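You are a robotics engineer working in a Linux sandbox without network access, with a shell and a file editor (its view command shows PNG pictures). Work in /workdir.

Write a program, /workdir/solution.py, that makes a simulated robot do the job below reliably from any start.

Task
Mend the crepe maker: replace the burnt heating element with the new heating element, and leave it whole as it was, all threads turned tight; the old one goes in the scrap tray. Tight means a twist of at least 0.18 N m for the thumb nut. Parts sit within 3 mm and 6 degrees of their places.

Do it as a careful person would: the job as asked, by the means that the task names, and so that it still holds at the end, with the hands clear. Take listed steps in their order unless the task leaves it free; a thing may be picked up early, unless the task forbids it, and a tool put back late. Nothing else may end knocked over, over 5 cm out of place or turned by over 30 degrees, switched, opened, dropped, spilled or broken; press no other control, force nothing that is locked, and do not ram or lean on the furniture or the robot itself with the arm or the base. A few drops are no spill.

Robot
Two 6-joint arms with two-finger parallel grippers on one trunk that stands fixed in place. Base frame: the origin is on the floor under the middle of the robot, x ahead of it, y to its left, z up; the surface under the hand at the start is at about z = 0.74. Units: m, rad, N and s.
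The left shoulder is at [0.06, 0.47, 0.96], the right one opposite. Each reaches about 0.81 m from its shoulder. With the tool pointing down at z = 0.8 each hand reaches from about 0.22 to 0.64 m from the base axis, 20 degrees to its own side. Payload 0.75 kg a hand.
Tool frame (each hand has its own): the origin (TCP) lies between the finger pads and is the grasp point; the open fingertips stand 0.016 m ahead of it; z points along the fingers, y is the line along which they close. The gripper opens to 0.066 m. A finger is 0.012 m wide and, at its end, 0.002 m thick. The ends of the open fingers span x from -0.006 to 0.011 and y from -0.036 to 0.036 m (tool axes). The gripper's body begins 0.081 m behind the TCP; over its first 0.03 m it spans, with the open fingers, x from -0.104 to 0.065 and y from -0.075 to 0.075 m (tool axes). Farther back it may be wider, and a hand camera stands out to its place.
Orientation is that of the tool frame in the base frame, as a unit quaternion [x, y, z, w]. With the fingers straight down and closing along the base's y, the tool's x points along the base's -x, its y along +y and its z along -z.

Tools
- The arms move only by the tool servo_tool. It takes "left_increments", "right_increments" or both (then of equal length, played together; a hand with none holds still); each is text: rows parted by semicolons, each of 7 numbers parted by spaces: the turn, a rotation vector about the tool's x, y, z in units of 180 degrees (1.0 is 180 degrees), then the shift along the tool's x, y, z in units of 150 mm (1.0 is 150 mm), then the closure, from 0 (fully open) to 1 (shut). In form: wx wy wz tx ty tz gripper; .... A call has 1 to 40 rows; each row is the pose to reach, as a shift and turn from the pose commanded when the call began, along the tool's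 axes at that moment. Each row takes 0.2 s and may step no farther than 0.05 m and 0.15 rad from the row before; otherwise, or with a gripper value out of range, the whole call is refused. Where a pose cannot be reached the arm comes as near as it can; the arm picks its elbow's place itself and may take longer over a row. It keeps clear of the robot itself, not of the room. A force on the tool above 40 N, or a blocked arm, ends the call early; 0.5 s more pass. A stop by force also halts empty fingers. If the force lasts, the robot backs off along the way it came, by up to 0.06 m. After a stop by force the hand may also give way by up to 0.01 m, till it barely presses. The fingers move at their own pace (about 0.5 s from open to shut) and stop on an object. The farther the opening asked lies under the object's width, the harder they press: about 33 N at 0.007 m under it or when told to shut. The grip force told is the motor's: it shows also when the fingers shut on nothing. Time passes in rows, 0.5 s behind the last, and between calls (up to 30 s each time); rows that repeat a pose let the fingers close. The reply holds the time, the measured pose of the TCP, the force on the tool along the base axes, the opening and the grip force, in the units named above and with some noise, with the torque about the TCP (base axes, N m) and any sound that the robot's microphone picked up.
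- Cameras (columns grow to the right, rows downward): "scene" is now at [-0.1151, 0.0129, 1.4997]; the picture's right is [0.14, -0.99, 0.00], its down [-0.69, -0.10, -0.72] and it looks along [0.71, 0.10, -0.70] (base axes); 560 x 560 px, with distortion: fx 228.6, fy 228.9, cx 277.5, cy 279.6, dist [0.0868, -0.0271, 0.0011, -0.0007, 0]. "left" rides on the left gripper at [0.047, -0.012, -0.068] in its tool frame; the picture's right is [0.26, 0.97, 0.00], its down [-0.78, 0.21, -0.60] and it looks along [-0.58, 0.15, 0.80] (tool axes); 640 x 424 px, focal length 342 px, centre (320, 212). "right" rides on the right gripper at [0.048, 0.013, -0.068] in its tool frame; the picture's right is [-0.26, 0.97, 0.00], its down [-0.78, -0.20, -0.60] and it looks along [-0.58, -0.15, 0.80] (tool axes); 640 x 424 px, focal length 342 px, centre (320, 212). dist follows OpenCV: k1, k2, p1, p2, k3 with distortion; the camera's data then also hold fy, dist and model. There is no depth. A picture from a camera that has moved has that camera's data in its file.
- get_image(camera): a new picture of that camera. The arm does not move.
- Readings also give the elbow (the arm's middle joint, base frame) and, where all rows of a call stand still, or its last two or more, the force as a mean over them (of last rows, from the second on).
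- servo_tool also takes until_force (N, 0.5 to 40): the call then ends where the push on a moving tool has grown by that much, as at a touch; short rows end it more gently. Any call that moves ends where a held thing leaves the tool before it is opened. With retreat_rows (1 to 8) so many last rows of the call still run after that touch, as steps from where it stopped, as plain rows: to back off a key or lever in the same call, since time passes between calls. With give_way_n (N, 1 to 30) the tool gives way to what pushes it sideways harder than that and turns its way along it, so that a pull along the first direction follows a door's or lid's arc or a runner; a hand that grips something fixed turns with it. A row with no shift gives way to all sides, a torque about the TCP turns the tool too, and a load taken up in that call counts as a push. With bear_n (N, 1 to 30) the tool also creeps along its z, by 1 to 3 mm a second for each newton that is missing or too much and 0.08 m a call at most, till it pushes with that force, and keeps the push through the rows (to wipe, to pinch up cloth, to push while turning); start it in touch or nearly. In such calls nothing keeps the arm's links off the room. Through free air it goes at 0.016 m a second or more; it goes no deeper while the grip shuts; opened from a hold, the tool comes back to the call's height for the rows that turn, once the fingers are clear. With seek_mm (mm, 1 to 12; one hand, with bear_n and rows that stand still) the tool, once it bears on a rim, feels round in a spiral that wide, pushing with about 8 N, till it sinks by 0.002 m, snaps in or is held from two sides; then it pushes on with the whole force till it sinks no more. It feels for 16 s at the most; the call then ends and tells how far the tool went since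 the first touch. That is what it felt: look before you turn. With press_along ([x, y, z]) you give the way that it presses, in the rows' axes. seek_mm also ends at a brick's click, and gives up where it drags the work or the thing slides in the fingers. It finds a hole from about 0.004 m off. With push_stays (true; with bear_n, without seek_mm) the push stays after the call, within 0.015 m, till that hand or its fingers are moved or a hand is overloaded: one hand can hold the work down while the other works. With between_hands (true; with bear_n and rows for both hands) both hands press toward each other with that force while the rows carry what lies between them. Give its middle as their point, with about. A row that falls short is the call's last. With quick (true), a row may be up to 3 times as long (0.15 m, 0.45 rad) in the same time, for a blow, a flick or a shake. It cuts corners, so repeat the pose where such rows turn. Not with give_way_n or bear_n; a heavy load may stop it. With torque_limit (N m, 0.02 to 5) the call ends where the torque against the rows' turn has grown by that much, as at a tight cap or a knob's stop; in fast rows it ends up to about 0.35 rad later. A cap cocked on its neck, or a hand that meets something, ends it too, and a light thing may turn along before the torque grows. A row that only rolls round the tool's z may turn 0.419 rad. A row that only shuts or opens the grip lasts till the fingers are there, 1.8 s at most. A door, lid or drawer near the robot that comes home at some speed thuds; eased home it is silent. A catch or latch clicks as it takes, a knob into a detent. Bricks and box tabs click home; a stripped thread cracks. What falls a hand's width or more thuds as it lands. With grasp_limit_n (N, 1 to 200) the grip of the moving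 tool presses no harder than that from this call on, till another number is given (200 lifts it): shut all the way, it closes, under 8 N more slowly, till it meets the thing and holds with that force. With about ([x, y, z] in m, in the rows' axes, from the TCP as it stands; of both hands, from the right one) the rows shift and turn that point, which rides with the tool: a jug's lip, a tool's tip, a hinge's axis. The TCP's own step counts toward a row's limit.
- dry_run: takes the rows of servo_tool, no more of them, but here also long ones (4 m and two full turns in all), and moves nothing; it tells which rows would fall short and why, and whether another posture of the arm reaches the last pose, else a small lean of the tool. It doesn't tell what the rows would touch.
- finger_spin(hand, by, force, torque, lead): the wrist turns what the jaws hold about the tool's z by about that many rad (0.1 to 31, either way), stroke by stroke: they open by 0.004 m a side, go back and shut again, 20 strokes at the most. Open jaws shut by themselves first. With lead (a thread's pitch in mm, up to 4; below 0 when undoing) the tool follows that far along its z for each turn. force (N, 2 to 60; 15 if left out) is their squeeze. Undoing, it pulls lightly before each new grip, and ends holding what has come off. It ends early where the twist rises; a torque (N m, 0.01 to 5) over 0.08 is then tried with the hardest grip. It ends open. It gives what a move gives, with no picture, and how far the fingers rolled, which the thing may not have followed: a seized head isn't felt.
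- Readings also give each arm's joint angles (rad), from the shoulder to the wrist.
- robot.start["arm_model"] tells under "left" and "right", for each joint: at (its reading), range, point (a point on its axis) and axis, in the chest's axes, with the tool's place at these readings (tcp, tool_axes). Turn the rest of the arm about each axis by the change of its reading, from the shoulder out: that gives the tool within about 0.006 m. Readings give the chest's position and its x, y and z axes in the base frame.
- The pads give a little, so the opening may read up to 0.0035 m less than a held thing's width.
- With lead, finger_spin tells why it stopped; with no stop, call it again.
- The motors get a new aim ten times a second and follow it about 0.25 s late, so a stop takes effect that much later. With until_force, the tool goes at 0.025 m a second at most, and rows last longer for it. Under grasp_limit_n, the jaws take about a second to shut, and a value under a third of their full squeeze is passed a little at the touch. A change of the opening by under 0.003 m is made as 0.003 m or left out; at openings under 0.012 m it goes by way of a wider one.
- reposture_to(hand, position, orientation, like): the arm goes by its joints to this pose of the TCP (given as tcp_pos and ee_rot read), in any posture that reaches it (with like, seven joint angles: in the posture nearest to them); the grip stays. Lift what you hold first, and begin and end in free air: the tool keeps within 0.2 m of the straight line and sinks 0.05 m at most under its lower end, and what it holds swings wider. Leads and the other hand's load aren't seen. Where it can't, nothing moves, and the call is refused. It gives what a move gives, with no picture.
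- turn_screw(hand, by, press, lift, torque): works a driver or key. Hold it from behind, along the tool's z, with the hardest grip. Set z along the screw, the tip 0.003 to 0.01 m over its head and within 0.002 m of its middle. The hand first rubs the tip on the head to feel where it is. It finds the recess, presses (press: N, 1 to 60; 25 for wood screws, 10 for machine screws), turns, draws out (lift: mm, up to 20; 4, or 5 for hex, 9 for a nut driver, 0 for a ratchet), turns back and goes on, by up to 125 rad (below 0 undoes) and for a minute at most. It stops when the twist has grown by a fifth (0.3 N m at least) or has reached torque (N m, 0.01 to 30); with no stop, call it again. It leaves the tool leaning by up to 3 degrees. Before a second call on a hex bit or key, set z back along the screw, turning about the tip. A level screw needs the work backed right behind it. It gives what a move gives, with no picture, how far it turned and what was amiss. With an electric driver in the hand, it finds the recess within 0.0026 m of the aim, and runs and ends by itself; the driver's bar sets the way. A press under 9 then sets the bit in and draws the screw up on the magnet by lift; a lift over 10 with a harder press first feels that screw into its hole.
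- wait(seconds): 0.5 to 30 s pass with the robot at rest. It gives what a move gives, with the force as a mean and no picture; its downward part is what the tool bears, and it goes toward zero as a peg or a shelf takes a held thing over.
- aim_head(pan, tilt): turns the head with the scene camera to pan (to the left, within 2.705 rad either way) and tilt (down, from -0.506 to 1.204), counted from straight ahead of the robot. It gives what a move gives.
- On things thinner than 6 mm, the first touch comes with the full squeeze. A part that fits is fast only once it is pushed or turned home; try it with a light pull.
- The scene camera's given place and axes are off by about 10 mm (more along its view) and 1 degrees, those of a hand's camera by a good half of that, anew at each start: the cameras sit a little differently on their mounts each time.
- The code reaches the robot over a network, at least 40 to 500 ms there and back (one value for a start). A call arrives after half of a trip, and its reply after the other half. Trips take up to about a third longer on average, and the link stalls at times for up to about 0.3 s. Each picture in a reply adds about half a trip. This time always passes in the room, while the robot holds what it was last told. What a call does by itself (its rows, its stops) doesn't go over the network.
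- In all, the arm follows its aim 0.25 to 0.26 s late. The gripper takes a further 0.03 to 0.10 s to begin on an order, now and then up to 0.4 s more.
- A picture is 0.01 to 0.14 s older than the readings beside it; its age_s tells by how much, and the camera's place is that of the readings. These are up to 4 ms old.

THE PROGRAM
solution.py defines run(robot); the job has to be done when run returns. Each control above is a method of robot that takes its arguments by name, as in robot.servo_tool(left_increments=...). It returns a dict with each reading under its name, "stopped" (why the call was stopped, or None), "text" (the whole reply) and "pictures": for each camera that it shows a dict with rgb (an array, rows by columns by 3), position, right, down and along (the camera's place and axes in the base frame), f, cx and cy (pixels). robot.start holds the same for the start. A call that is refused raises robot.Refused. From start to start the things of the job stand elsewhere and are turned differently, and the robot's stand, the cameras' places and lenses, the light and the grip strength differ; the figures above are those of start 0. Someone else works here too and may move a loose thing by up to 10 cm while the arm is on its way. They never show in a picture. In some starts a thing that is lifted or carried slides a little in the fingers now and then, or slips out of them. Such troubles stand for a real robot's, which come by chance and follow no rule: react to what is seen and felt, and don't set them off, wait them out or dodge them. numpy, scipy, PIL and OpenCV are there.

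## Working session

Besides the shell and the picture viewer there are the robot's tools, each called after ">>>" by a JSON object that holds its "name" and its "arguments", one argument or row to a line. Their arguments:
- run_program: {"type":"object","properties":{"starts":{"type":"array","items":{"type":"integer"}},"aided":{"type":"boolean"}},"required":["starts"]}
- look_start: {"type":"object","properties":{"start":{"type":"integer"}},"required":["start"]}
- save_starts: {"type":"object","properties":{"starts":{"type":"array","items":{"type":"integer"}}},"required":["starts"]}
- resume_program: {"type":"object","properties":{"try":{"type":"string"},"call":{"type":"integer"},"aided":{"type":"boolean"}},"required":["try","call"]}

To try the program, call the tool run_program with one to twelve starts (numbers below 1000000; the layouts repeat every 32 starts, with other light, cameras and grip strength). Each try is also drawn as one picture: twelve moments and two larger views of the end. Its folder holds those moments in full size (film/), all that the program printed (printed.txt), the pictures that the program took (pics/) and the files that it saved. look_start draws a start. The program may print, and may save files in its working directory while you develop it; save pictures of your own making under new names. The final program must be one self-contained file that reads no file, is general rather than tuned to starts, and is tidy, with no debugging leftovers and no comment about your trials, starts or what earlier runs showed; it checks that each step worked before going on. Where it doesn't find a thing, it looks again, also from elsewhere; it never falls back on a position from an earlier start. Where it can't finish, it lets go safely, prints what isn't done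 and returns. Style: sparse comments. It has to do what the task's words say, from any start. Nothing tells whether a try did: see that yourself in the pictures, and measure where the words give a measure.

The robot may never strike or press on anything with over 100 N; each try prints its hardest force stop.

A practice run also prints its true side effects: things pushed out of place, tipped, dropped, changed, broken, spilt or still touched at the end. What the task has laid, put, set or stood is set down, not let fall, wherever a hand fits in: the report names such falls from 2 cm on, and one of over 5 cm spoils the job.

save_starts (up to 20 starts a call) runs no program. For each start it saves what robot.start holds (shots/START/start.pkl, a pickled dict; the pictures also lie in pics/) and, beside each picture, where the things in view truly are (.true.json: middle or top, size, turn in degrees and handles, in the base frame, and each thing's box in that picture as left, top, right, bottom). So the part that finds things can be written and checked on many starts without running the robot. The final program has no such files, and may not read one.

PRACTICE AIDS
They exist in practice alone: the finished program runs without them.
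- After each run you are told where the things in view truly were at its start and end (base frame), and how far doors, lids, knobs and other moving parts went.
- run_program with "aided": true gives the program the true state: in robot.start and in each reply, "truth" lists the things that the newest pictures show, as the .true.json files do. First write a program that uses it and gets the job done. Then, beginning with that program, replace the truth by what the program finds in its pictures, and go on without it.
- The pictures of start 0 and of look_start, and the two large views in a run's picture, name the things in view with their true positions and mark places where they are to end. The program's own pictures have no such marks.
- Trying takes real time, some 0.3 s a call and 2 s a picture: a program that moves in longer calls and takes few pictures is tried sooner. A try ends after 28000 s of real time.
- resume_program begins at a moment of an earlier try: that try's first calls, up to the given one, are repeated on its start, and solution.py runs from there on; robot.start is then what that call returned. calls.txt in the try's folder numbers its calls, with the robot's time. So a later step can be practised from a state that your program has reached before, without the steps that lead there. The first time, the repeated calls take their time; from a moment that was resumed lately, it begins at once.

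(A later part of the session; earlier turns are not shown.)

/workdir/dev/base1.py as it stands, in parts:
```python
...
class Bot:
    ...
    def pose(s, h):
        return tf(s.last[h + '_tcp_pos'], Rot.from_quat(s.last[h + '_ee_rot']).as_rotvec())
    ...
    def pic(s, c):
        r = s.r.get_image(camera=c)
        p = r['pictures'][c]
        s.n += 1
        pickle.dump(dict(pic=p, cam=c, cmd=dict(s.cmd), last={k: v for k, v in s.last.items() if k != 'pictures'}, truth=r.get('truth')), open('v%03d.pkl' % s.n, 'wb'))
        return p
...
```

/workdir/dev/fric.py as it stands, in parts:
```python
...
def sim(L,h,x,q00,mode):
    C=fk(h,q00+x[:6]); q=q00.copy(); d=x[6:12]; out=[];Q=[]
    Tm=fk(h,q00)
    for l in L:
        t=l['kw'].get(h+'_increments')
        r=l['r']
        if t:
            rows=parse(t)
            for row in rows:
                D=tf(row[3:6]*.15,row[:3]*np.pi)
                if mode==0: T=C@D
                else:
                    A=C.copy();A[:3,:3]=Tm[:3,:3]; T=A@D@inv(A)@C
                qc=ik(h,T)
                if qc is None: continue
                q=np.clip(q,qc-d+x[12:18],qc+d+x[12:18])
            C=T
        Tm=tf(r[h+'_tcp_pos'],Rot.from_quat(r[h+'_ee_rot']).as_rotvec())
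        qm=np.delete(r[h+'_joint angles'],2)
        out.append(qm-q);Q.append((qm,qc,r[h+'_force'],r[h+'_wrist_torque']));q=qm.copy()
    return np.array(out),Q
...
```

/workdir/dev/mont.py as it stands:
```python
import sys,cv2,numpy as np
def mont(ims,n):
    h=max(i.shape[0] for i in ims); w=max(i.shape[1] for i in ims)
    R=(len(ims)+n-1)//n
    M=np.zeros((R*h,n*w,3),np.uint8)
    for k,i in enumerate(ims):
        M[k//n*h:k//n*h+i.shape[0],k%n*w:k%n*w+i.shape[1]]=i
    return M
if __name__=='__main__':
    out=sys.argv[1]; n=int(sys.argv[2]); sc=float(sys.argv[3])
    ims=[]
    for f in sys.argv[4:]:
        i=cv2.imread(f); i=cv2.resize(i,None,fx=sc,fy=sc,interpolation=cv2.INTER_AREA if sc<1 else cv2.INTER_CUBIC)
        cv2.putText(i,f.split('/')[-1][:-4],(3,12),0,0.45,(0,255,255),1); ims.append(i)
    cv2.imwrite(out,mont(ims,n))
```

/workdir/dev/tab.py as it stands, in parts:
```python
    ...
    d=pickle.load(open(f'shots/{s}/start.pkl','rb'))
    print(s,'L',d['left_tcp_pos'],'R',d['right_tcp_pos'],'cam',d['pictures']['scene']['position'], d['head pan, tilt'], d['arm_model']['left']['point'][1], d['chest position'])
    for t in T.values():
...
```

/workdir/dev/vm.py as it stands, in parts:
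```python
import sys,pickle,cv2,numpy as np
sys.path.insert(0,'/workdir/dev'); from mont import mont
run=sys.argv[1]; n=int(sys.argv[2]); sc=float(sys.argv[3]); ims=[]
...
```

View /workdir/pics/a.png

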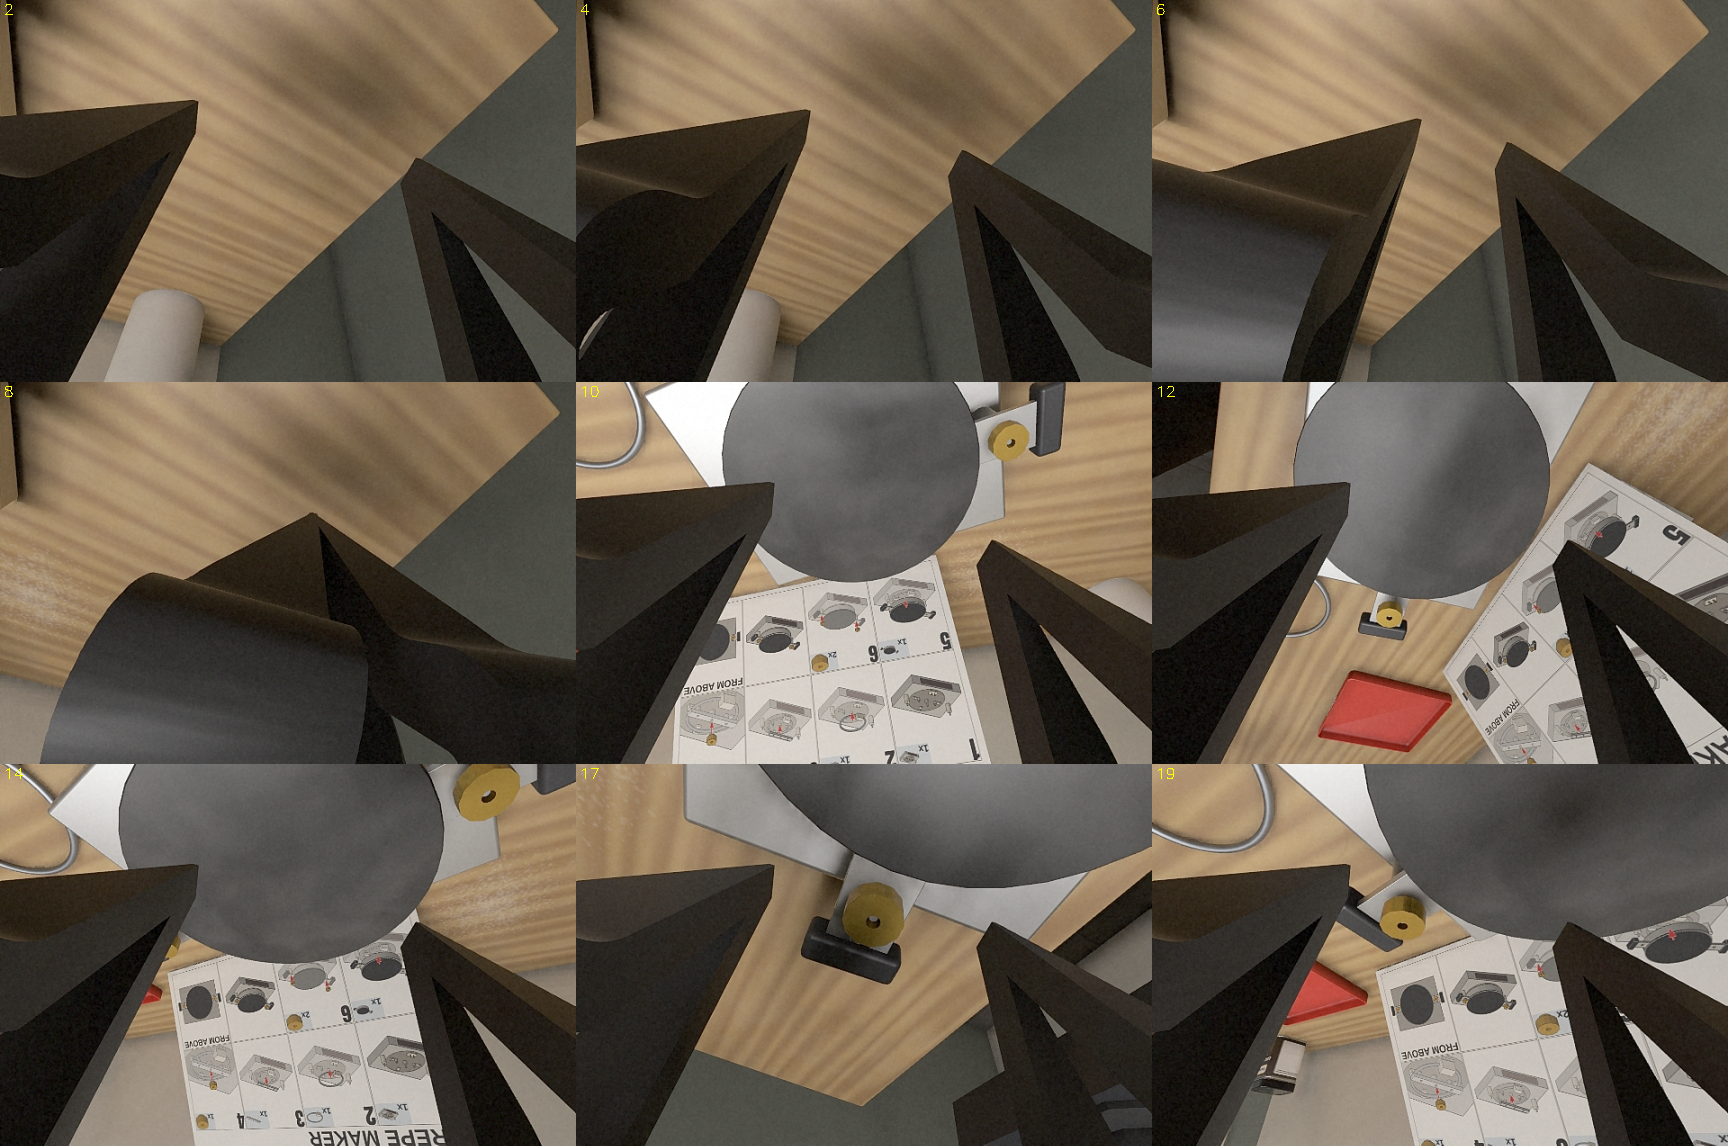

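```bash
mkdir -p /workdir/dev/src; cd /workdir/dev/src; cat > 00_head.py <<'E'
"""Replaces the heating element of a crepe maker with two soft arms, guided by the hand cameras."""
import cv2
import numpy as np
from scipy.optimize import least_squares
from scipy.spatial.transform import Rotation

MM = 1e-3
DEG = np.pi / 180
TABLE = 0.74
SIDE = {'left': 1.0, 'right': -1.0}
X, Y, Z = np.eye(3)


# ---------------------------------------------------------------- poses

def tf(p=(0, 0, 0), w=(0, 0, 0)):
    T = np.eye(4)
    T[:3, :3] = cv2.Rodrigues(np.array(w, float))[0]
    T[:3, 3] = p
    return T


def inv(T):
    out = np.eye(4)
    out[:3, :3] = T[:3, :3].T
    out[:3, 3] = -T[:3, :3].T @ T[:3, 3]
    return out


def rx(a):
    return tf(w=(a, 0, 0))


def ry(a):
    return tf(w=(0, a, 0))


def rz(a):
    return tf(w=(0, 0, a))


def up(z):
    return tf((0, 0, z))


def rotvec(T):
    return Rotation.from_matrix(T[:3, :3]).as_rotvec()


def twist(T):
    return np.r_[T[:3, 3], rotvec(T)]


def apply(T, P):
    return np.asarray(P, float) @ T[:3, :3].T + T[:3, 3]


def norm(v):
    return np.linalg.norm(v, axis=-1)


def unit(v):
    return v / (norm(v)[..., None] + 1e-12)


def wrap(a):
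    return (a + np.pi) % (2 * np.pi) - np.pi


def yaw_of(T):
    return np.arctan2(T[1, 0] - T[0, 1], T[0, 0] + T[1, 1])


def tilt_of(T):
    return np.arccos(np.clip(abs(T[2, 2]), 0, 1))


def flat(x, y, z, yaw):
    return tf((x, y, z), (0, 0, yaw))


def blend(A, B, t):
    return tf((B - A)[:3, 3] * t) @ A @ tf(w=rotvec(inv(A) @ B) * t)
E
cat > 20_vision.py <<'E'


# ---------------------------------------------------------------- fitting outlines to pictures

class Shape:
    """Outline samples and hiding solids of a rigid thing. Built in mm, kept in m."""

    def __init__(self, step=1.5):
        self.step, self.rows, self.solids = step, [], []
        self.weight = 1.0

    def curve(self, P, T, length, r=0.0, side=0, faces=None, own=-1):
        row = np.zeros((len(P), 18))
        row[:, :3], row[:, 3:6] = P * MM, T
        row[:, 6:11] = r * MM, side, own, length / len(P) * MM, self.weight
        if faces is not None:
            row[:, 11:17] = np.ravel(faces)
        row[:, 17] = len(self.rows)
        self.rows.append(row)
        self.data = np.vstack(self.rows)

    def line(self, a, b, **kw):
        a, b = np.array(a, float), np.array(b, float)
        n = max(2, int(norm(b - a) / self.step + 0.37))
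        self.curve(a + np.outer((np.arange(n) + 0.5) / n, b - a), unit(b - a), norm(b - a), **kw)

    def circle(self, x, y, z, radius, span=(0, 2 * np.pi), **kw):
        length = radius * (span[1] - span[0])
        n = max(10, int(length / self.step + 0.37))
        a = span[0] + (np.arange(n) + 0.5) / n * (span[1] - span[0])
        c, s = np.cos(a), np.sin(a)
        self.curve(np.c_[x + radius * c, y + radius * s, z + 0 * a], np.c_[-s, c, 0 * a], length, **kw)

    def box(self, lo, hi, r=0.0, foot=True):
        lo, hi = np.minimum(lo, hi).astype(float), np.maximum(lo, hi).astype(float)
        self.solids.append(('box', (lo + 0.3 + 0.3 * r) * MM, (hi - 0.3 - 0.3 * r) * MM))
        for k, i, j in ((0, 1, 2), (1, 2, 0), (2, 0, 1)):
            for si, sj in ((-1, -1), (-1, 1), (1, -1), (1, 1)):
                if not foot and ((i == 2 and si < 0) or (j == 2 and sj < 0)):
                    continue
                a = lo + r
                a[i], a[j] = (hi[i] - r if si > 0 else a[i]), (hi[j] - r if sj > 0 else a[j])
                b = a.copy()
                b[k] = hi[k] - r
                if r == 0:
                    self.line(a, b)
                    continue
                for side in (-1, 1):
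                    self.line(a, b, r=r, side=side, faces=(si * np.eye(3)[i], sj * np.eye(3)[j]),
                              own=len(self.solids) - 1)

    def drum(self, x, y, r, z0, z1, foot=True, top=True):
        self.solids.append(('drum', np.array([x, y, z0 + 0.2]) * MM, np.array([r - 0.3, 0, z1 - 0.2]) * MM))
        for z in [z0] * foot + [z1] * top:
            self.circle(x, y, z, r)
        for side in (-1, 1):
            self.line((x, y, z0), (x, y, z1), r=r, side=side, own=len(self.solids) - 1)

    def hides(self, P, eye, own=-1):
        hidden = np.zeros(len(P), bool)
        D = eye - P
        D[np.abs(D) < 1e-9] = 1e-9
        for k, (kind, a, b) in enumerate(self.solids):
            t0, t1 = (a - P) / D, (b - P) / D
            near, far = np.minimum(t0, t1), np.maximum(t0, t1)
            if kind == 'box':
                near, far = near.max(1), far.min(1)
            else:
                o, d = P[:, :2] - a[:2], D[:, :2]
                dd = (d * d).sum(1)
                mid = -(o * d).sum(1) / dd
                half2 = mid ** 2 - ((o * o).sum(1) - b[0] ** 2) / dd
                half = np.where(half2 > 0, np.sqrt(np.abs(half2)), -1.0)
                near, far = np.maximum(near[:, 2], mid - half), np.minimum(far[:, 2], mid + half)
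            hidden |= (far > np.maximum(near, 0)) & (near < 1) & (own != k)
        return hidden

    def points(self, eye, rows=slice(None)):
        d = self.data[rows]
        P, T, r = d[:, :3], d[:, 3:6], d[:, 6]
        across = eye - P
        across -= T * (across * T).sum(1)[:, None]
        sine = np.clip(r / (norm(across) + 1e-9), 0, 1)[:, None]
        across = unit(across)
        n = d[:, 7:8] * np.cross(T, across) * np.sqrt(1 - sine ** 2) + across * sine
        facing = ((n * d[:, 11:14]).sum(1) >= 0) & ((n * d[:, 14:17]).sum(1) >= 0)
        return P + r[:, None] * n, facing


class Picture:
    """A camera picture with its lens, edge maps and a mask of the pixels that may be used."""

    def __init__(self, raw):
        self.rgb = np.ascontiguousarray(raw['rgb'])
        self.K = np.array([[raw['f'], 0, raw['cx']], [0, raw.get('fy', raw['f']), raw['cy']], [0, 0, 1.0]])
        if 'dist' in raw:
            self.rgb = cv2.undistort(self.rgb, self.K, np.array(raw['dist'], float))
        self.h, self.w = self.rgb.shape[:2]
        self.told = np.eye(4)
        self.told[:3, :3] = Rotation.from_matrix(np.c_[raw['right'], raw['down'], raw['along']]).as_matrix()
        self.told[:3, 3] = raw['position']
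        self.pose = self.told
        level = np.percentile(self.rgb[..., 1], 80) + 10.0
        self.soft = cv2.GaussianBlur(np.sqrt((self.rgb.astype(np.float32) + 4) / level), (0, 0), 0.8)
        self.free = np.ones((self.h, self.w), np.uint8)
        self.maps = {}

    def project(self, P):
        return P[..., :2] / np.maximum(P[..., 2:], 1e-3) * self.K.diagonal()[:2] + self.K[:2, 2] - 0.5

    def ray(self, uv):
        uv = np.asarray(uv, float)
        return np.concatenate([(uv + 0.5 - self.K[:2, 2]) / self.K.diagonal()[:2], np.ones_like(uv[..., :1])], -1)

    def on_level(self, uv, z):
        d = self.ray(uv) @ self.pose[:3, :3].T
        return self.pose[:3, 3] + d * ((z - self.pose[2, 3]) / np.minimum(d[..., 2:], -1e-3))

    def pixel(self, P):
        return self.project(apply(inv(self.pose), P))

    def usable(self, uv, margin=3):
        u, v = np.round(uv[..., 0]).astype(int), np.round(uv[..., 1]).astype(int)
        inside = (u >= margin) & (u < self.w - margin) & (v >= margin) & (v < self.h - margin)
        return inside & (self.free[np.clip(v, 0, self.h - 1), np.clip(u, 0, self.w - 1)] > 0)

    def sample(self, uv, image=None):
        uv = uv.astype(np.float32)
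        return cv2.remap(self.soft if image is None else image, uv[..., 0], uv[..., 1], cv2.INTER_LINEAR,
                         borderMode=cv2.BORDER_REPLICATE)

    def edge_maps(self, blur):
        """Nearness to an edge, for each of twelve directions."""
        if blur not in self.maps:
            soft = cv2.GaussianBlur(self.soft, (0, 0), 0.6)
            gx, gy = cv2.Sobel(soft, -1, 1, 0, scale=0.125), cv2.Sobel(soft, -1, 0, 1, scale=0.125)
            xx, yy, xy = (cv2.GaussianBlur(g.sum(2), (0, 0), 1) for g in (gx * gx, gy * gy, gx * gy))
            angle = 0.5 * np.arctan2(2 * xy, xx - yy)
            size = np.sqrt(np.hypot(xx - yy, 2 * xy))
            size = size ** 2 / (size ** 2 + 0.035 ** 2) * self.free
            grow = cv2.getStructuringElement(cv2.MORPH_ELLIPSE, (blur | 1, blur | 1))
            maps = []
            for k in range(12):
                m = (size * np.cos(angle - k * np.pi / 12) ** 24).astype(np.float32)
                m = cv2.GaussianBlur(cv2.dilate(m, grow), (0, 0), max(0.5, blur / 2.5))
                maps.append(np.pad((m - 0.6 * cv2.blur(m, (41, 41))) * self.free, 1))
            self.maps[blur] = np.array(maps)
        return self.maps[blur]

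    def support(self, uv, normal, blur):
        k = np.round(np.arctan2(normal[..., 1], normal[..., 0]) * 12 / np.pi).astype(int) % 12
        u = np.clip(uv[..., 0] + 1.5, 0, self.w + 1).astype(int)
        v = np.clip(uv[..., 1] + 1.5, 0, self.h + 1).astype(int)
        return self.edge_maps(blur)[k, v, u]

    def edges_near(self, uv, normal, reach):
        """Offsets along the normals, and strengths, of the edges that cross them."""
        pitch = 0.5 if reach < 5 else 1.0
        s = np.arange(-reach - 1.5, reach + 1.6, pitch)
        line = uv[:, None] + s[None, :, None] * normal[:, None]
        along = normal[:, None, ::-1] * (1, -1)
        profile = sum(self.sample(line + t * along) for t in (-1.5, 0, 1.5)) / 3
        g = norm(profile[:, 2:] - profile[:, :-2]) / (2 * pitch)
        a, b, c = g[:, :-2], g[:, 1:-1], g[:, 2:]
        peak = (b > a) & (b >= c) & (b > 0.012) & self.usable(line[:, 2:-2], 1)
        offset = s[2:-2] + pitch * np.clip(0.5 * (a - c) / np.minimum(a - 2 * b + c, -1e-9), -0.5, 0.5)
        return offset, np.where(peak, b ** 2 / (b ** 2 + 0.03 ** 2) * np.sqrt(b / (g.max(1)[:, None] + 1e-9)), 0)


def outline(pic, shape, T, others=(), spacing=3.0, masked=True):
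    """The visible samples of a shape at pose T in the camera: rows, points, pixels, normals, weights."""
    eye = inv(T)[:3, 3]
    P, ok = shape.points(eye)
    C = apply(T, P)
    uv = pic.project(C)
    run = pic.project(C + shape.data[:, 9:10] * (shape.data[:, 3:6] @ T[:3, :3].T)) - uv
    length = np.minimum(norm(run), spacing)
    ok &= (C[:, 2] > 0.02) & (np.diff(np.floor(np.cumsum(length) / spacing + 1e-6), prepend=0) > 0)
    ok &= pic.usable(uv, 3) if masked else (np.abs(uv - pic.K[:2, 2]) < pic.K[:2, 2] + 60).all(1)
    rows = np.flatnonzero(ok)
    rows = rows[~shape.hides(P[rows], eye, shape.data[rows, 8])]
    for other, place in others:
        back = inv(place)
        rows = rows[~other.hides(apply(back, C[rows]), back[:3, 3])]
    return rows, P[rows], uv[rows], unit(run[rows])[:, ::-1] * (1, -1), shape.data[rows, 10]


class Fit:
    """A pose in a camera, how sure it is, and how much of the outline the picture bears out."""

    def __init__(self, T, info, share=0.0, count=0.0):
        self.T, self.info, self.share, self.count = T, info, share, count


def refine(pic, shape, T, spread, others=(), reaches=(8, 5, 3, 2), prior=None):
    """Pulls the outline onto the picture's edges. spread: doubt of the prior along and about the shape's axes."""
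    prior = T if prior is None else prior
    stiff = np.diag(1 / np.square(spread)) if np.ndim(spread) == 1 else spread
    fit = Fit(T, np.zeros((6, 6)))
    for reach in reaches:
        rows, P, uv, normal, weight = outline(pic, shape, T, others)
        if len(rows) < 6:
            return Fit(T, np.zeros((6, 6)))
        offset, strength = pic.edges_near(uv, normal, reach)
        for scale in (reach / 1.5, reach / 2.2, reach / 3, reach / 3):
            C = apply(T, P)
            miss = offset - ((pic.project(C) - uv) * normal).sum(1)[:, None]
            vote = strength / (1 + (miss / scale) ** 2) ** 2
            best = vote.argmax(1)[:, None]
            miss, vote = np.take_along_axis(miss, best, 1)[:, 0], np.take_along_axis(vote, best, 1)[:, 0]
            slope = np.c_[normal, -(normal * C[:, :2]).sum(1) / C[:, 2]] * (pic.K[0, 0] / C[:, 2:]) @ T[:3, :3]
            J = np.c_[slope, np.cross(P, slope)]
            w = vote * weight / (1.0 + scale ** 2)
            info = J.T @ (J * w[:, None])
            step = np.linalg.solve(info + stiff, J.T @ (w * miss) - stiff @ twist(inv(prior) @ T))
            T = T @ tf(step[:3], step[3:])
        good = ((strength > 0.2) & (np.abs(miss[:, None] + offset - np.take_along_axis(offset, best, 1)) < 1.3)).any(1)
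        fit = Fit(T, info, float(good @ weight / weight.sum()), float(good @ weight))
    return fit


def swing(pic, shape, T, others=(), reach=48, rolls=(0,), zooms=(1,), keep=3):
    """Poses that fit best when the camera is swung by up to reach pixels."""
    blur = 5 if reach > 20 else 3
    steps = np.arange(-reach, reach + 1, blur - 1.0)
    shifts = np.stack(np.meshgrid(steps, steps), -1).reshape(-1, 2)
    rows, P, uv, normal, weight = outline(pic, shape, T, others, spacing=6.0, masked=False)
    if len(rows) < 6:
        return [T]
    C = apply(T, P)
    middle = unit(unit(C).mean(0))
    turns = Rotation.from_rotvec(np.c_[-shifts[:, 1], shifts[:, 0], 0 * shifts[:, 0]] / pic.K[0, 0]).as_matrix()
    found = []
    for roll in rolls:
        for zoom in zooms:
            move = tf(middle * (zoom - 1) * norm(C).mean(), middle * roll)
            score = pic.support(pic.project(apply(move, C) @ turns.transpose(0, 2, 1)), normal, blur) @ weight
            grid = score.reshape(len(steps), -1).astype(np.float32)
            for k in np.flatnonzero(grid == cv2.dilate(grid, np.ones((3, 3)))):
                found.append((score[k], k, move))
    found.sort(key=lambda f: -f[0])
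    return [tf(w=Rotation.from_matrix(turns[k]).as_rotvec()) @ move @ T for _, k, move in found[:keep]]
E
cd /workdir; cat > dev/lib.py <<'E'
import glob, pickle, json, sys, os, time
sys.path.insert(0,'/workdir/dev')
from mont import mont
for _f in sorted(glob.glob('/workdir/dev/src/*.py')): exec(compile(open(_f).read(),_f,'exec'))
np.set_printoptions(precision=4, suppress=True, linewidth=200)
def load(run,k): return pickle.load(open(f'/workdir/runs/{run}/v{k:03d}.pkl','rb'))
def draw(pic,items,sc=1.5,label='',crop=None):
    im=(255*(pic.rgb[...,::-1]/255.)**0.7).astype(np.uint8)
    im=cv2.resize(im,None,fx=sc,fy=sc,interpolation=cv2.INTER_CUBIC)
    for it in items:
        shape,T,col=it[:3]
        uv=outline(pic,shape,T,it[3] if len(it)>3 else ())[2]
        for u in uv: cv2.circle(im,tuple(np.round(((u+.5)*sc-.5)*16).astype(int)),10,col,-1,cv2.LINE_AA,4)
    if crop is not None: im=im[int(crop[1]*sc):int(crop[3]*sc),int(crop[0]*sc):int(crop[2]*sc)].copy()
    cv2.putText(im,label,(3,14),0,0.5,(0,255,255),1)
    return im
def tool_of(d,h): return tf(d['last'][h+'_tcp_pos'],Rotation.from_quat(d['last'][h+'_ee_rot']).as_rotvec())
E
cat > dev/fing.py <<'E'
from lib import *
RUNS=[f'006_start{s}' for s in (0,2,3,8,20,23)]
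# nominal mount
for h,k0 in (('left',2),('right',3)):
    Ms=[inv(tool_of(d,h))@Picture(d['pic']).told for r in RUNS for k in range(k0,10,2) for d in [load(r,k)]]
    print(h,np.mean([m[:3,3] for m in Ms],0),Rotation.from_matrix([m[:3,:3] for m in Ms]).mean().as_rotvec(),np.std([m[:3,3] for m in Ms],0))
def fingers(p,op):
    s=Shape(1.0)
    for g in (-1,1):
        y=op/2/MM+p[10]
        a=np.array([p[0],y,p[1]]);b=np.array([p[2],y,p[3]]);m=np.array([1,g,1])
        s.line(a*m,b*m)
        s.line((b+np.array([p[4],p[5],-1])*1)*m,(b+np.array([p[4],p[5],-1])*30)*m)
        c=a+[0,p[8],p[9]]
        s.line((c+np.array([p[6],p[7],-1])*1)*m,(c+np.array([p[6],p[7],-1])*26)*m)
    return s
p=np.array([6,16,-6,16,-0.15,0,0.15,0.45,2,0,0.])
ims=[]
for k in (2,4,6,3,5,7):
    d=load('006_start23',k);h=d['cam'];pic=Picture(d['pic']);Mo=inv(tool_of(d,h))@pic.told
    ims.append(draw(pic,[(fingers(p,d['last'][h+'_opening']),inv(Mo),(0,255,0))],0.9))
cv2.imwrite('/workdir/pics/a.png',mont(ims,3))
E
cd dev; python3 fing.py
```

```text
left [ 0.0477 -0.0126 -0.0682] [-0.5435 -0.4183  1.2643] [0.0007 0.0009 0.0001]
right [ 0.0475  0.0126 -0.0678] [-0.4479 -0.5818  1.759 ] [0.0003 0.0003 0.0002]
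```

View /workdir/pics/a.png

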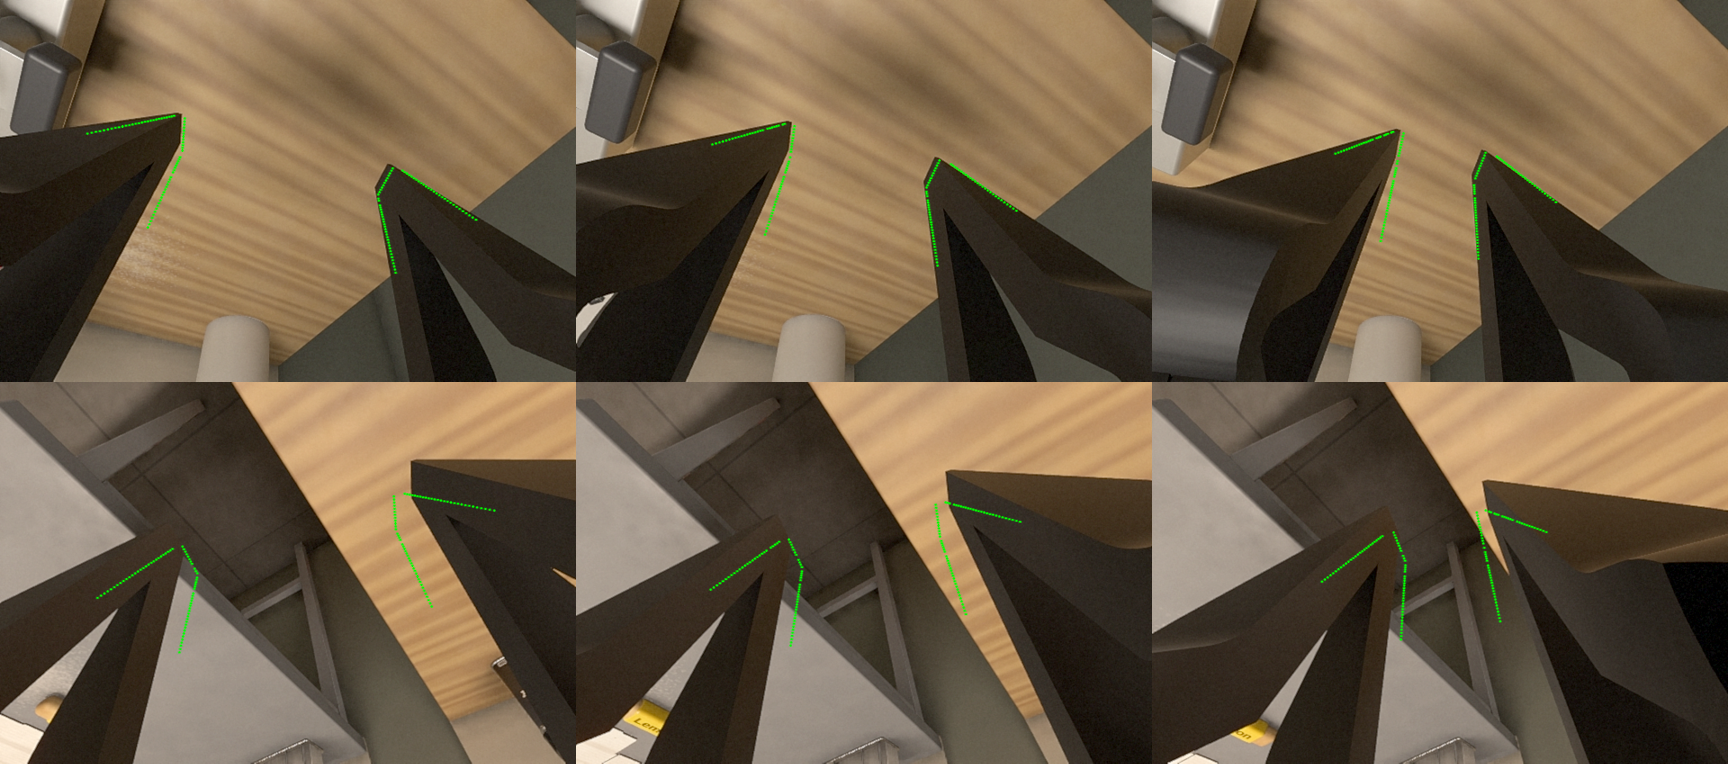

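```bash
cd /workdir/dev; cat > ba.py <<'E'
from lib import *
def ba(views,poses,priors,build,p,p0,psig,reaches=(6,4,3,2,2),verbose=True):
    """views: list of (pic, pose index, key[, others]); build(p,key)->Shape; priors: list of (T0, sig6)"""
    p=p.copy();n=len(p);m=len(poses)
    for reach in reaches:
        keys=list({v[2] for v in views})
        S={k:build(p,k) for k in keys}
        dS={k:[build(p+np.eye(n)[i]*1e-3,k) for i in range(n)] for k in keys}
        H=np.zeros((n+6*m,n+6*m));g=np.zeros(n+6*m);sh=[]
        for v in views:
            pic,j,k=v[:3];T=poses[j]
            rows,P,uv,normal,w=outline(pic,S[k],T,v[3] if len(v)>3 else ())
            if len(rows)<5: sh.append(0); continue
            off,st=pic.edges_near(uv,normal,reach);sc=max(reach/2.5,.7)
            vote=st/(1+(off/sc)**2)**2;b=vote.argmax(1);miss=off[b];vote=vote[np.arange(len(b)),b]*w
            C=apply(T,P);eye=inv(T)[:3,3]
            slope=np.c_[normal,-(normal*C[:,:2]).sum(1)/C[:,2]]*(pic.K[0,0]/C[:,2:])@T[:3,:3]
            Jp=np.array([((d.points(eye,rows)[0]-P)*slope).sum(1)/1e-3 if len(d.data)==len(S[k].data) else np.zeros(len(rows)) for d in dS[k]]).T
            J=np.c_[Jp,slope,np.cross(P,slope)];idx=np.r_[np.arange(n),n+6*j+np.arange(6)]
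            H[np.ix_(idx,idx)]+=J.T@(J*vote[:,None]);g[idx]+=J.T@(vote*miss)
            sh.append(((st>.2)&(np.abs(off)<1.3)).any(1).mean())
        H[:n,:n]+=np.diag(1/psig**2);g[:n]-=(p-p0)/psig**2
        for j,(T0,sg) in enumerate(priors):
            i=n+6*j+np.arange(6);W=np.diag(1/np.square(sg)) if np.ndim(sg)==1 else sg
            H[np.ix_(i,i)]+=W;g[i]-=W@twist(inv(T0)@poses[j])
        x=np.linalg.solve(H,g);p+=x[:n]
        for j in range(m): poses[j]=poses[j]@tf(x[n+6*j:n+6*j+3],x[n+6*j+3:n+6*j+6])
    sd=np.sqrt(np.diag(np.linalg.inv(H))[:n])
    return p,sd,np.array(sh)
E
cat > fing.py <<'E'
from ba import *
RUNS=[0,2,3,8,20,23]
MOUNT={'left':tf((0.0476,-0.0126,-0.068),(-0.5435,-0.4183,1.2643)),'right':tf((0.0476,0.0126,-0.068),(-0.4479,-0.5818,1.759))}
def fingers(p,op):
    s=Shape(1.0)
    for g in (-1,1):
        y=op/2/MM+p[10]
        a=np.array([p[0],y,p[1]]);b=np.array([p[2],y,p[3]]);m=np.array([1,g,1])
        s.line(a*m,b*m)
        s.line((b+np.array([p[4],p[5],-1])*1)*m,(b+np.array([p[4],p[5],-1])*40)*m)
        c=a+[0,p[8],p[9]]
        s.line((c+np.array([p[6],p[7],-1])*1)*m,(c+np.array([p[6],p[7],-1])*26)*m)
    return s
p0=np.array([6,16,-6,16,-0.06,0,0.22,0.47,2,0,0.]);p=p0.copy()
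psig=np.array([.5,.1,.5,.5,.2,.1,.2,.2,1,.05,.5])
data=[]
for s in range(32):
    st=pickle.load(open(f'/workdir/shots/{s}/start.pkl','rb'))
    for h in SIDE:
        ps=[(Picture(st['pictures'][h]),0.066)]
        if s in RUNS:
            for k in range(2+(h=='right'),8,2):
                d=load(f'006_start{s}',k);ps.append((Picture(d['pic']),round(d['last'][h+'_opening'],4)))
        data.append((s,h,ps))
sg=np.array([4*MM]*3+[1.*DEG]*3)
for it in range(3):
    poses=[];views=[];pri=[]
    for s,h,ps in data:
        pic=ps[0][0];S=fingers(p,.066);T0=inv(MOUNT[h])
        c=[refine(pic,S,T,sg,reaches=(12,8,5,3),prior=T0) for T in swing(pic,S,T0,reach=48,zooms=(.9,.95,1,1.05,1.1),keep=5)]
        f=max(c,key=lambda f:f.count)
        if it and f.share<0.6: print('skip',s,h,f.share); continue
        for pic,op in ps: views.append((pic,len(poses),op))
        poses.append(f.T);pri.append((T0,sg))
    p,sd,sh=ba(views,poses,pri,fingers,p,p0,psig,reaches=(10,8,6,4,3,2,2))
    print(p,'\n',sd,np.round(np.percentile(sh,[5,25,50]),2))
E=np.array([twist(inv(inv(a[0]))@inv(T)) for a,T in zip(pri,poses)])
print('cam frame err mean',E.mean(0),'std',E.std(0),'max',np.abs(E).max(0))
cv2.imwrite('/workdir/pics/a.png',mont([draw(v[0],[(fingers(p,v[2]),poses[v[1]],(0,255,0))],0.9,crop=(100,50,540,330)) for v in views[:12]],4))
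E
time python3 fing.py
```

```text
Traceback (most recent call last):
  File "/workdir/dev/fing.py", line 35, in <module>
    p,sd,sh=ba(views,poses,pri,fingers,p,p0,psig,reaches=(10,8,6,4,3,2,2))
            ~~^^^^^^^^^^^^^^^^^^^^^^^^^^^^^^^^^^^^^^^^^^^^^^^^^^^^^^^^^^^^
  File "/workdir/dev/ba.py", line 20, in ba
    H[np.ix_(idx,idx)]+=J.T@(J*vote[:,None]);g[idx]+=J.T@(vote*miss)
                                                          ~~~~^~~~~
ValueError: operands could not be broadcast together with shapes (156,) (156,20) 

real	0m25.408s
user	0m23.152s
sys	0m2.173s
```

View /workdir/pics/a.png

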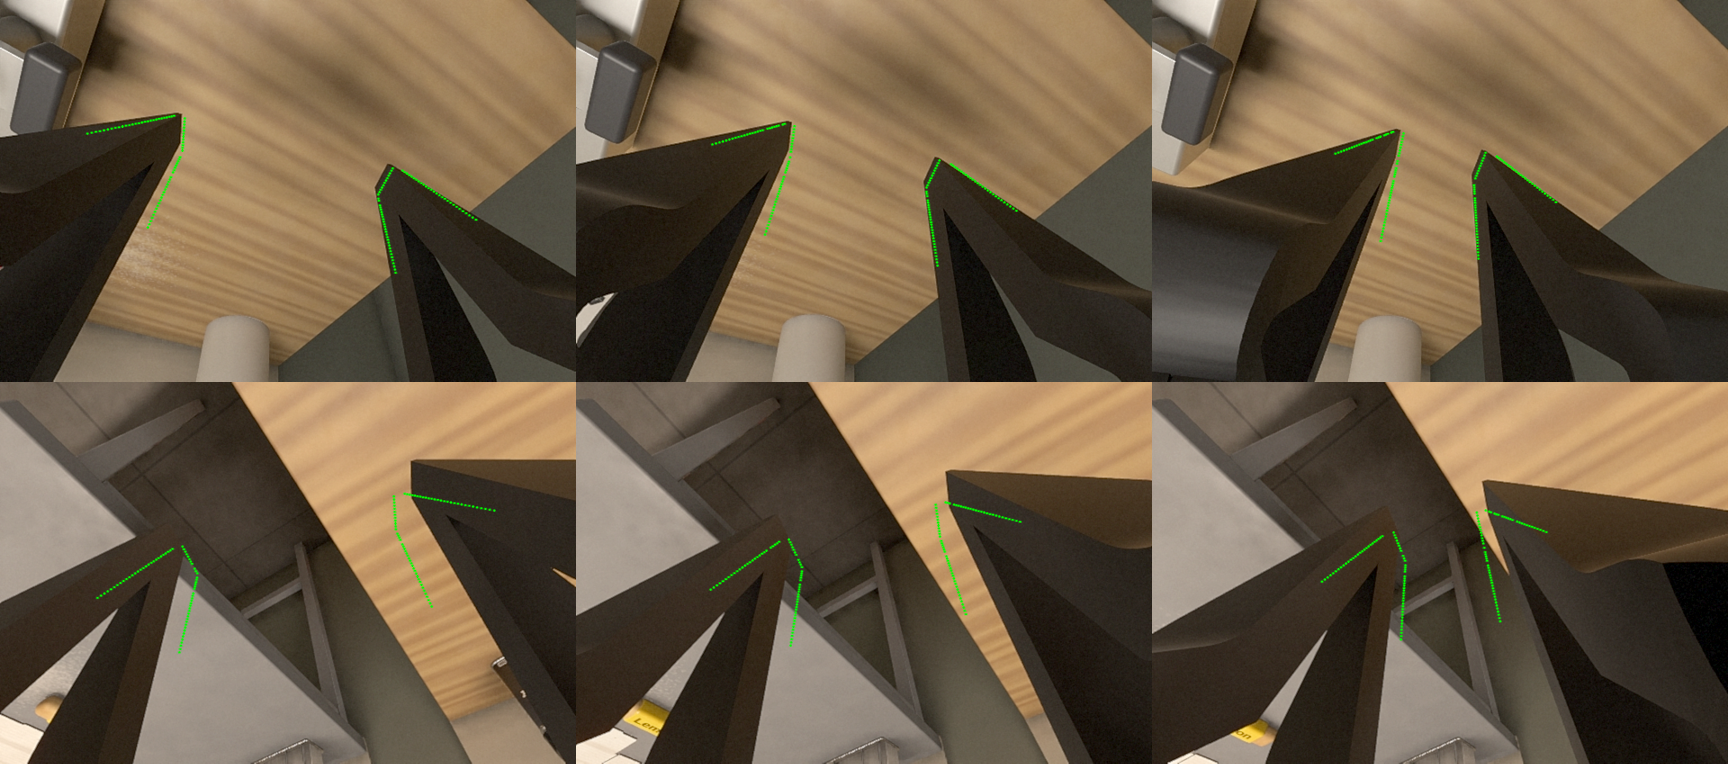

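```bash
cd /workdir/dev; sed -i 's/miss=off\[b\];/miss=off[np.arange(len(b)),b];/' ba.py; sed -i 's/        f=max(c,key=lambda f:f.count)/        f=max(c,key=lambda f:f.count);pic.maps={}/' fing.py; time python3 fing.py
```

```text
[ 5.9509 15.9846 -3.9246 15.9813 -0.3583  0.0991  0.2021  0.4376  1.8549 -0.0003  0.0345] 
 [0.2905 0.0964 0.2902 0.1199 0.0036 0.0013 0.0033 0.0068 0.1308 0.05   0.0246] [0.35 0.92 1.  ]
[ 6.313  15.9729 -4.5617 15.9284 -0.0272  0.0986  0.2048  0.4267  2.0404  0.0007 -0.0488] 
 [0.2905 0.0964 0.2908 0.1189 0.0034 0.0017 0.0032 0.0067 0.1245 0.05   0.0282] [0.49 0.58 0.61]
skip 0 left 0.5844155844155844
skip 0 right 0.47368421052631576
skip 1 left 0.5882352941176471
skip 2 right 0.5973154362416108
skip 3 right 0.5816993464052288
skip 4 right 0.5906040268456376
skip 5 left 0.5751633986928104
skip 6 left 0.5973154362416108
skip 6 right 0.5894039735099338
skip 8 right 0.5866666666666667
skip 9 left 0.5921052631578947
skip 9 right 0.5906040268456376
skip 10 right 0.581081081081081
skip 11 right 0.5741935483870968
skip 12 left 0.538961038961039
skip 12 right 0.5882352941176471
skip 13 left 0.5935483870967742
skip 14 left 0.538961038961039
skip 15 left 0.5714285714285714
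skip 16 right 0.5761589403973509
skip 17 left 0.5741935483870968
skip 17 right 0.5816993464052288
skip 18 left 0.43243243243243246
skip 21 left 0.5844155844155844
skip 21 right 0.5033112582781457
skip 25 left 0.5866666666666667
skip 25 right 0.5806451612903226
skip 26 right 0.5947712418300654
skip 27 right 0.5958904109589042
skip 28 left 0.5855263157894737
skip 30 left 0.577922077922078
[ 6.0388 16.0107 -5.6028 15.9164 -0.0066  0.096   0.22    0.47    2.0442  0.0001 -0.0686] 
 [0.3168 0.0972 0.3179 0.1391 0.0036 0.0021 0.2    0.2    0.1261 0.05   0.0347] [0.56 0.6  0.62]
cam frame err mean [ 0.0008  0.0008  0.0001 -0.0002 -0.0004  0.0006] std [0.0035 0.0028 0.0061 0.0048 0.0049 0.007 ] max [0.0074 0.0078 0.0121 0.0106 0.0171 0.0227]
real	1m9.904s
user	1m7.714s
sys	0m2.614s
```

```bash
cd /workdir/dev; sed -i 's/for it in range(3):/for it in range(1):/; s/psig,reaches=(10,8,6,4,3,2,2))/psig,reaches=(10,10,8,8,6,4,3,2,2))/' fing.py; time python3 fing.py
```

```text
[ 6.0638 15.9805 -4.0985 16.0049 -0.0499  0.0987  0.2021  0.4372  1.802  -0.0001  0.019 ] 
 [0.2914 0.0964 0.2931 0.1206 0.004  0.0019 0.0034 0.0075 0.1461 0.05   0.034 ] [0.3  0.54 0.57]
cam frame err mean [ 0.0005  0.0012  0.0016 -0.001  -0.0008 -0.0003] std [0.0035 0.0031 0.0057 0.0054 0.0075 0.009 ] max [0.009  0.0074 0.0125 0.0111 0.0283 0.0297]
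real	0m26.390s
user	0m25.240s
sys	0m1.360s
```

View /workdir/pics/a.png

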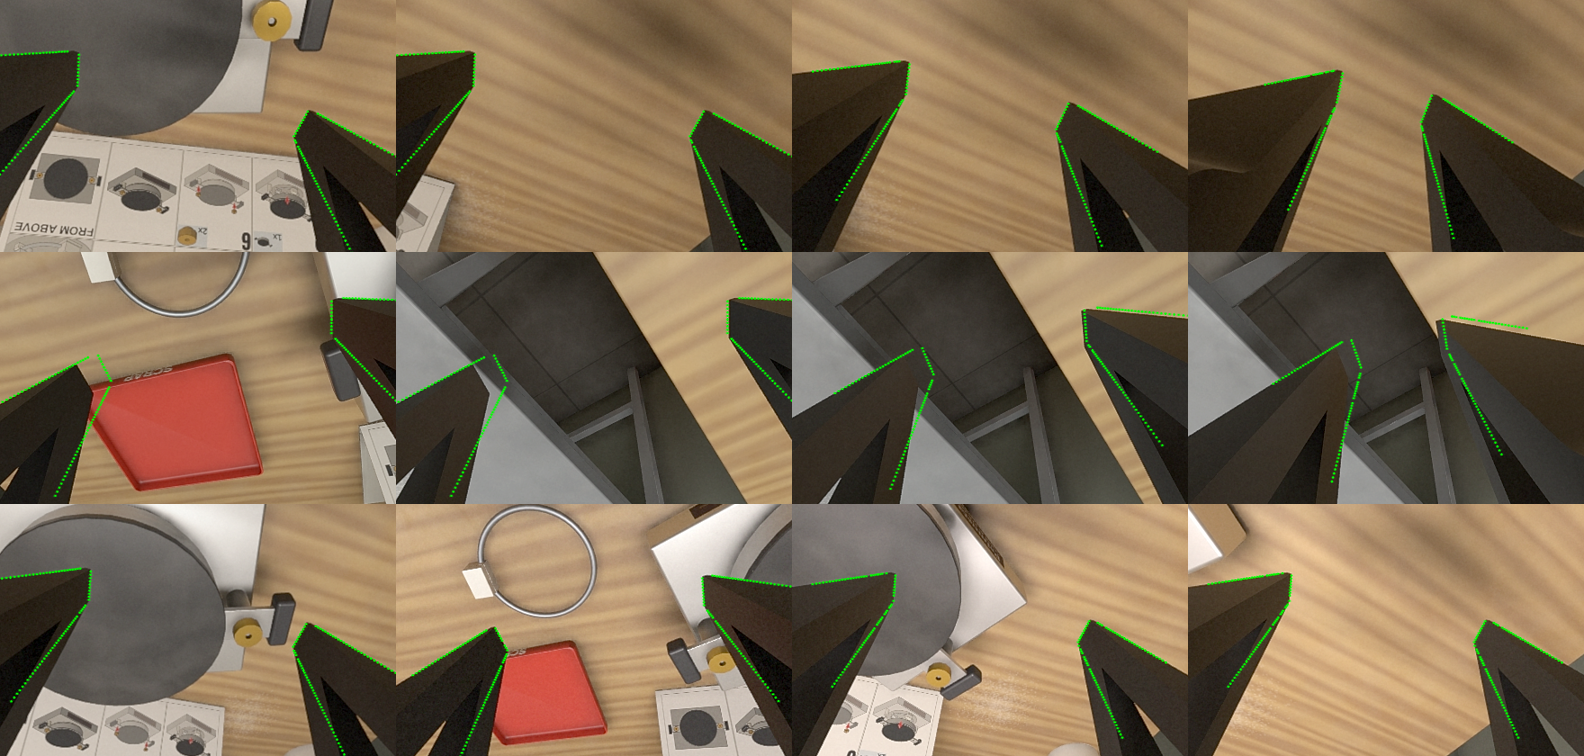

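```bash
cd /workdir/dev; sed -i 's/np.eye(n)\[i\]\*1e-3/np.eye(n)[i]*1e-6/; s/sum(1)\/1e-3 if/sum(1)\/1e-6 if/' ba.py; sed -i 's/for it in range(1):/for it in range(2):/; s/^p0=.*/p0=np.array([5.5,16,-4.5,16,-0.358,0.099,0.202,0.437,1.85,0,0.]);p=p0.copy()/; s/psig,reaches=(10,10,8,8,6,4,3,2,2))/psig,reaches=(5,4,3,2,2))/; s/^sg=.*/sg=np.array([4*MM]*3+[.5*DEG]*3)/; s/^psig=np.array(\[.5,.1,.5,/psig=np.array([2,.1,2,/' fing.py; time python3 fing.py
```

```text
[ 7.7247 15.9745 -2.0749 16.0047 -0.3598  0.0991  0.2024  0.4317  2.0684  0.0005 -0.0025] 
 [0.4734 0.0963 0.473  0.1161 0.0025 0.0011 0.0024 0.006  0.1158 0.05   0.0212] [0.86 0.99 1.  ]
[ 7.7319 15.975  -2.0645 16.0045 -0.3594  0.099   0.2027  0.4316  2.0827  0.0005 -0.0008] 
 [0.4734 0.0963 0.473  0.1161 0.0025 0.0011 0.0024 0.006  0.1158 0.05   0.0212] [0.87 0.99 1.  ]
cam frame err mean [ 0.0005 -0.0002  0.0006 -0.0001 -0.0001  0.0008] std [0.0035 0.003  0.0063 0.0051 0.0062 0.0067] max [0.0095 0.0071 0.0134 0.0106 0.0218 0.0217]
real	0m49.886s
user	0m48.099s
sys	0m1.897s
```

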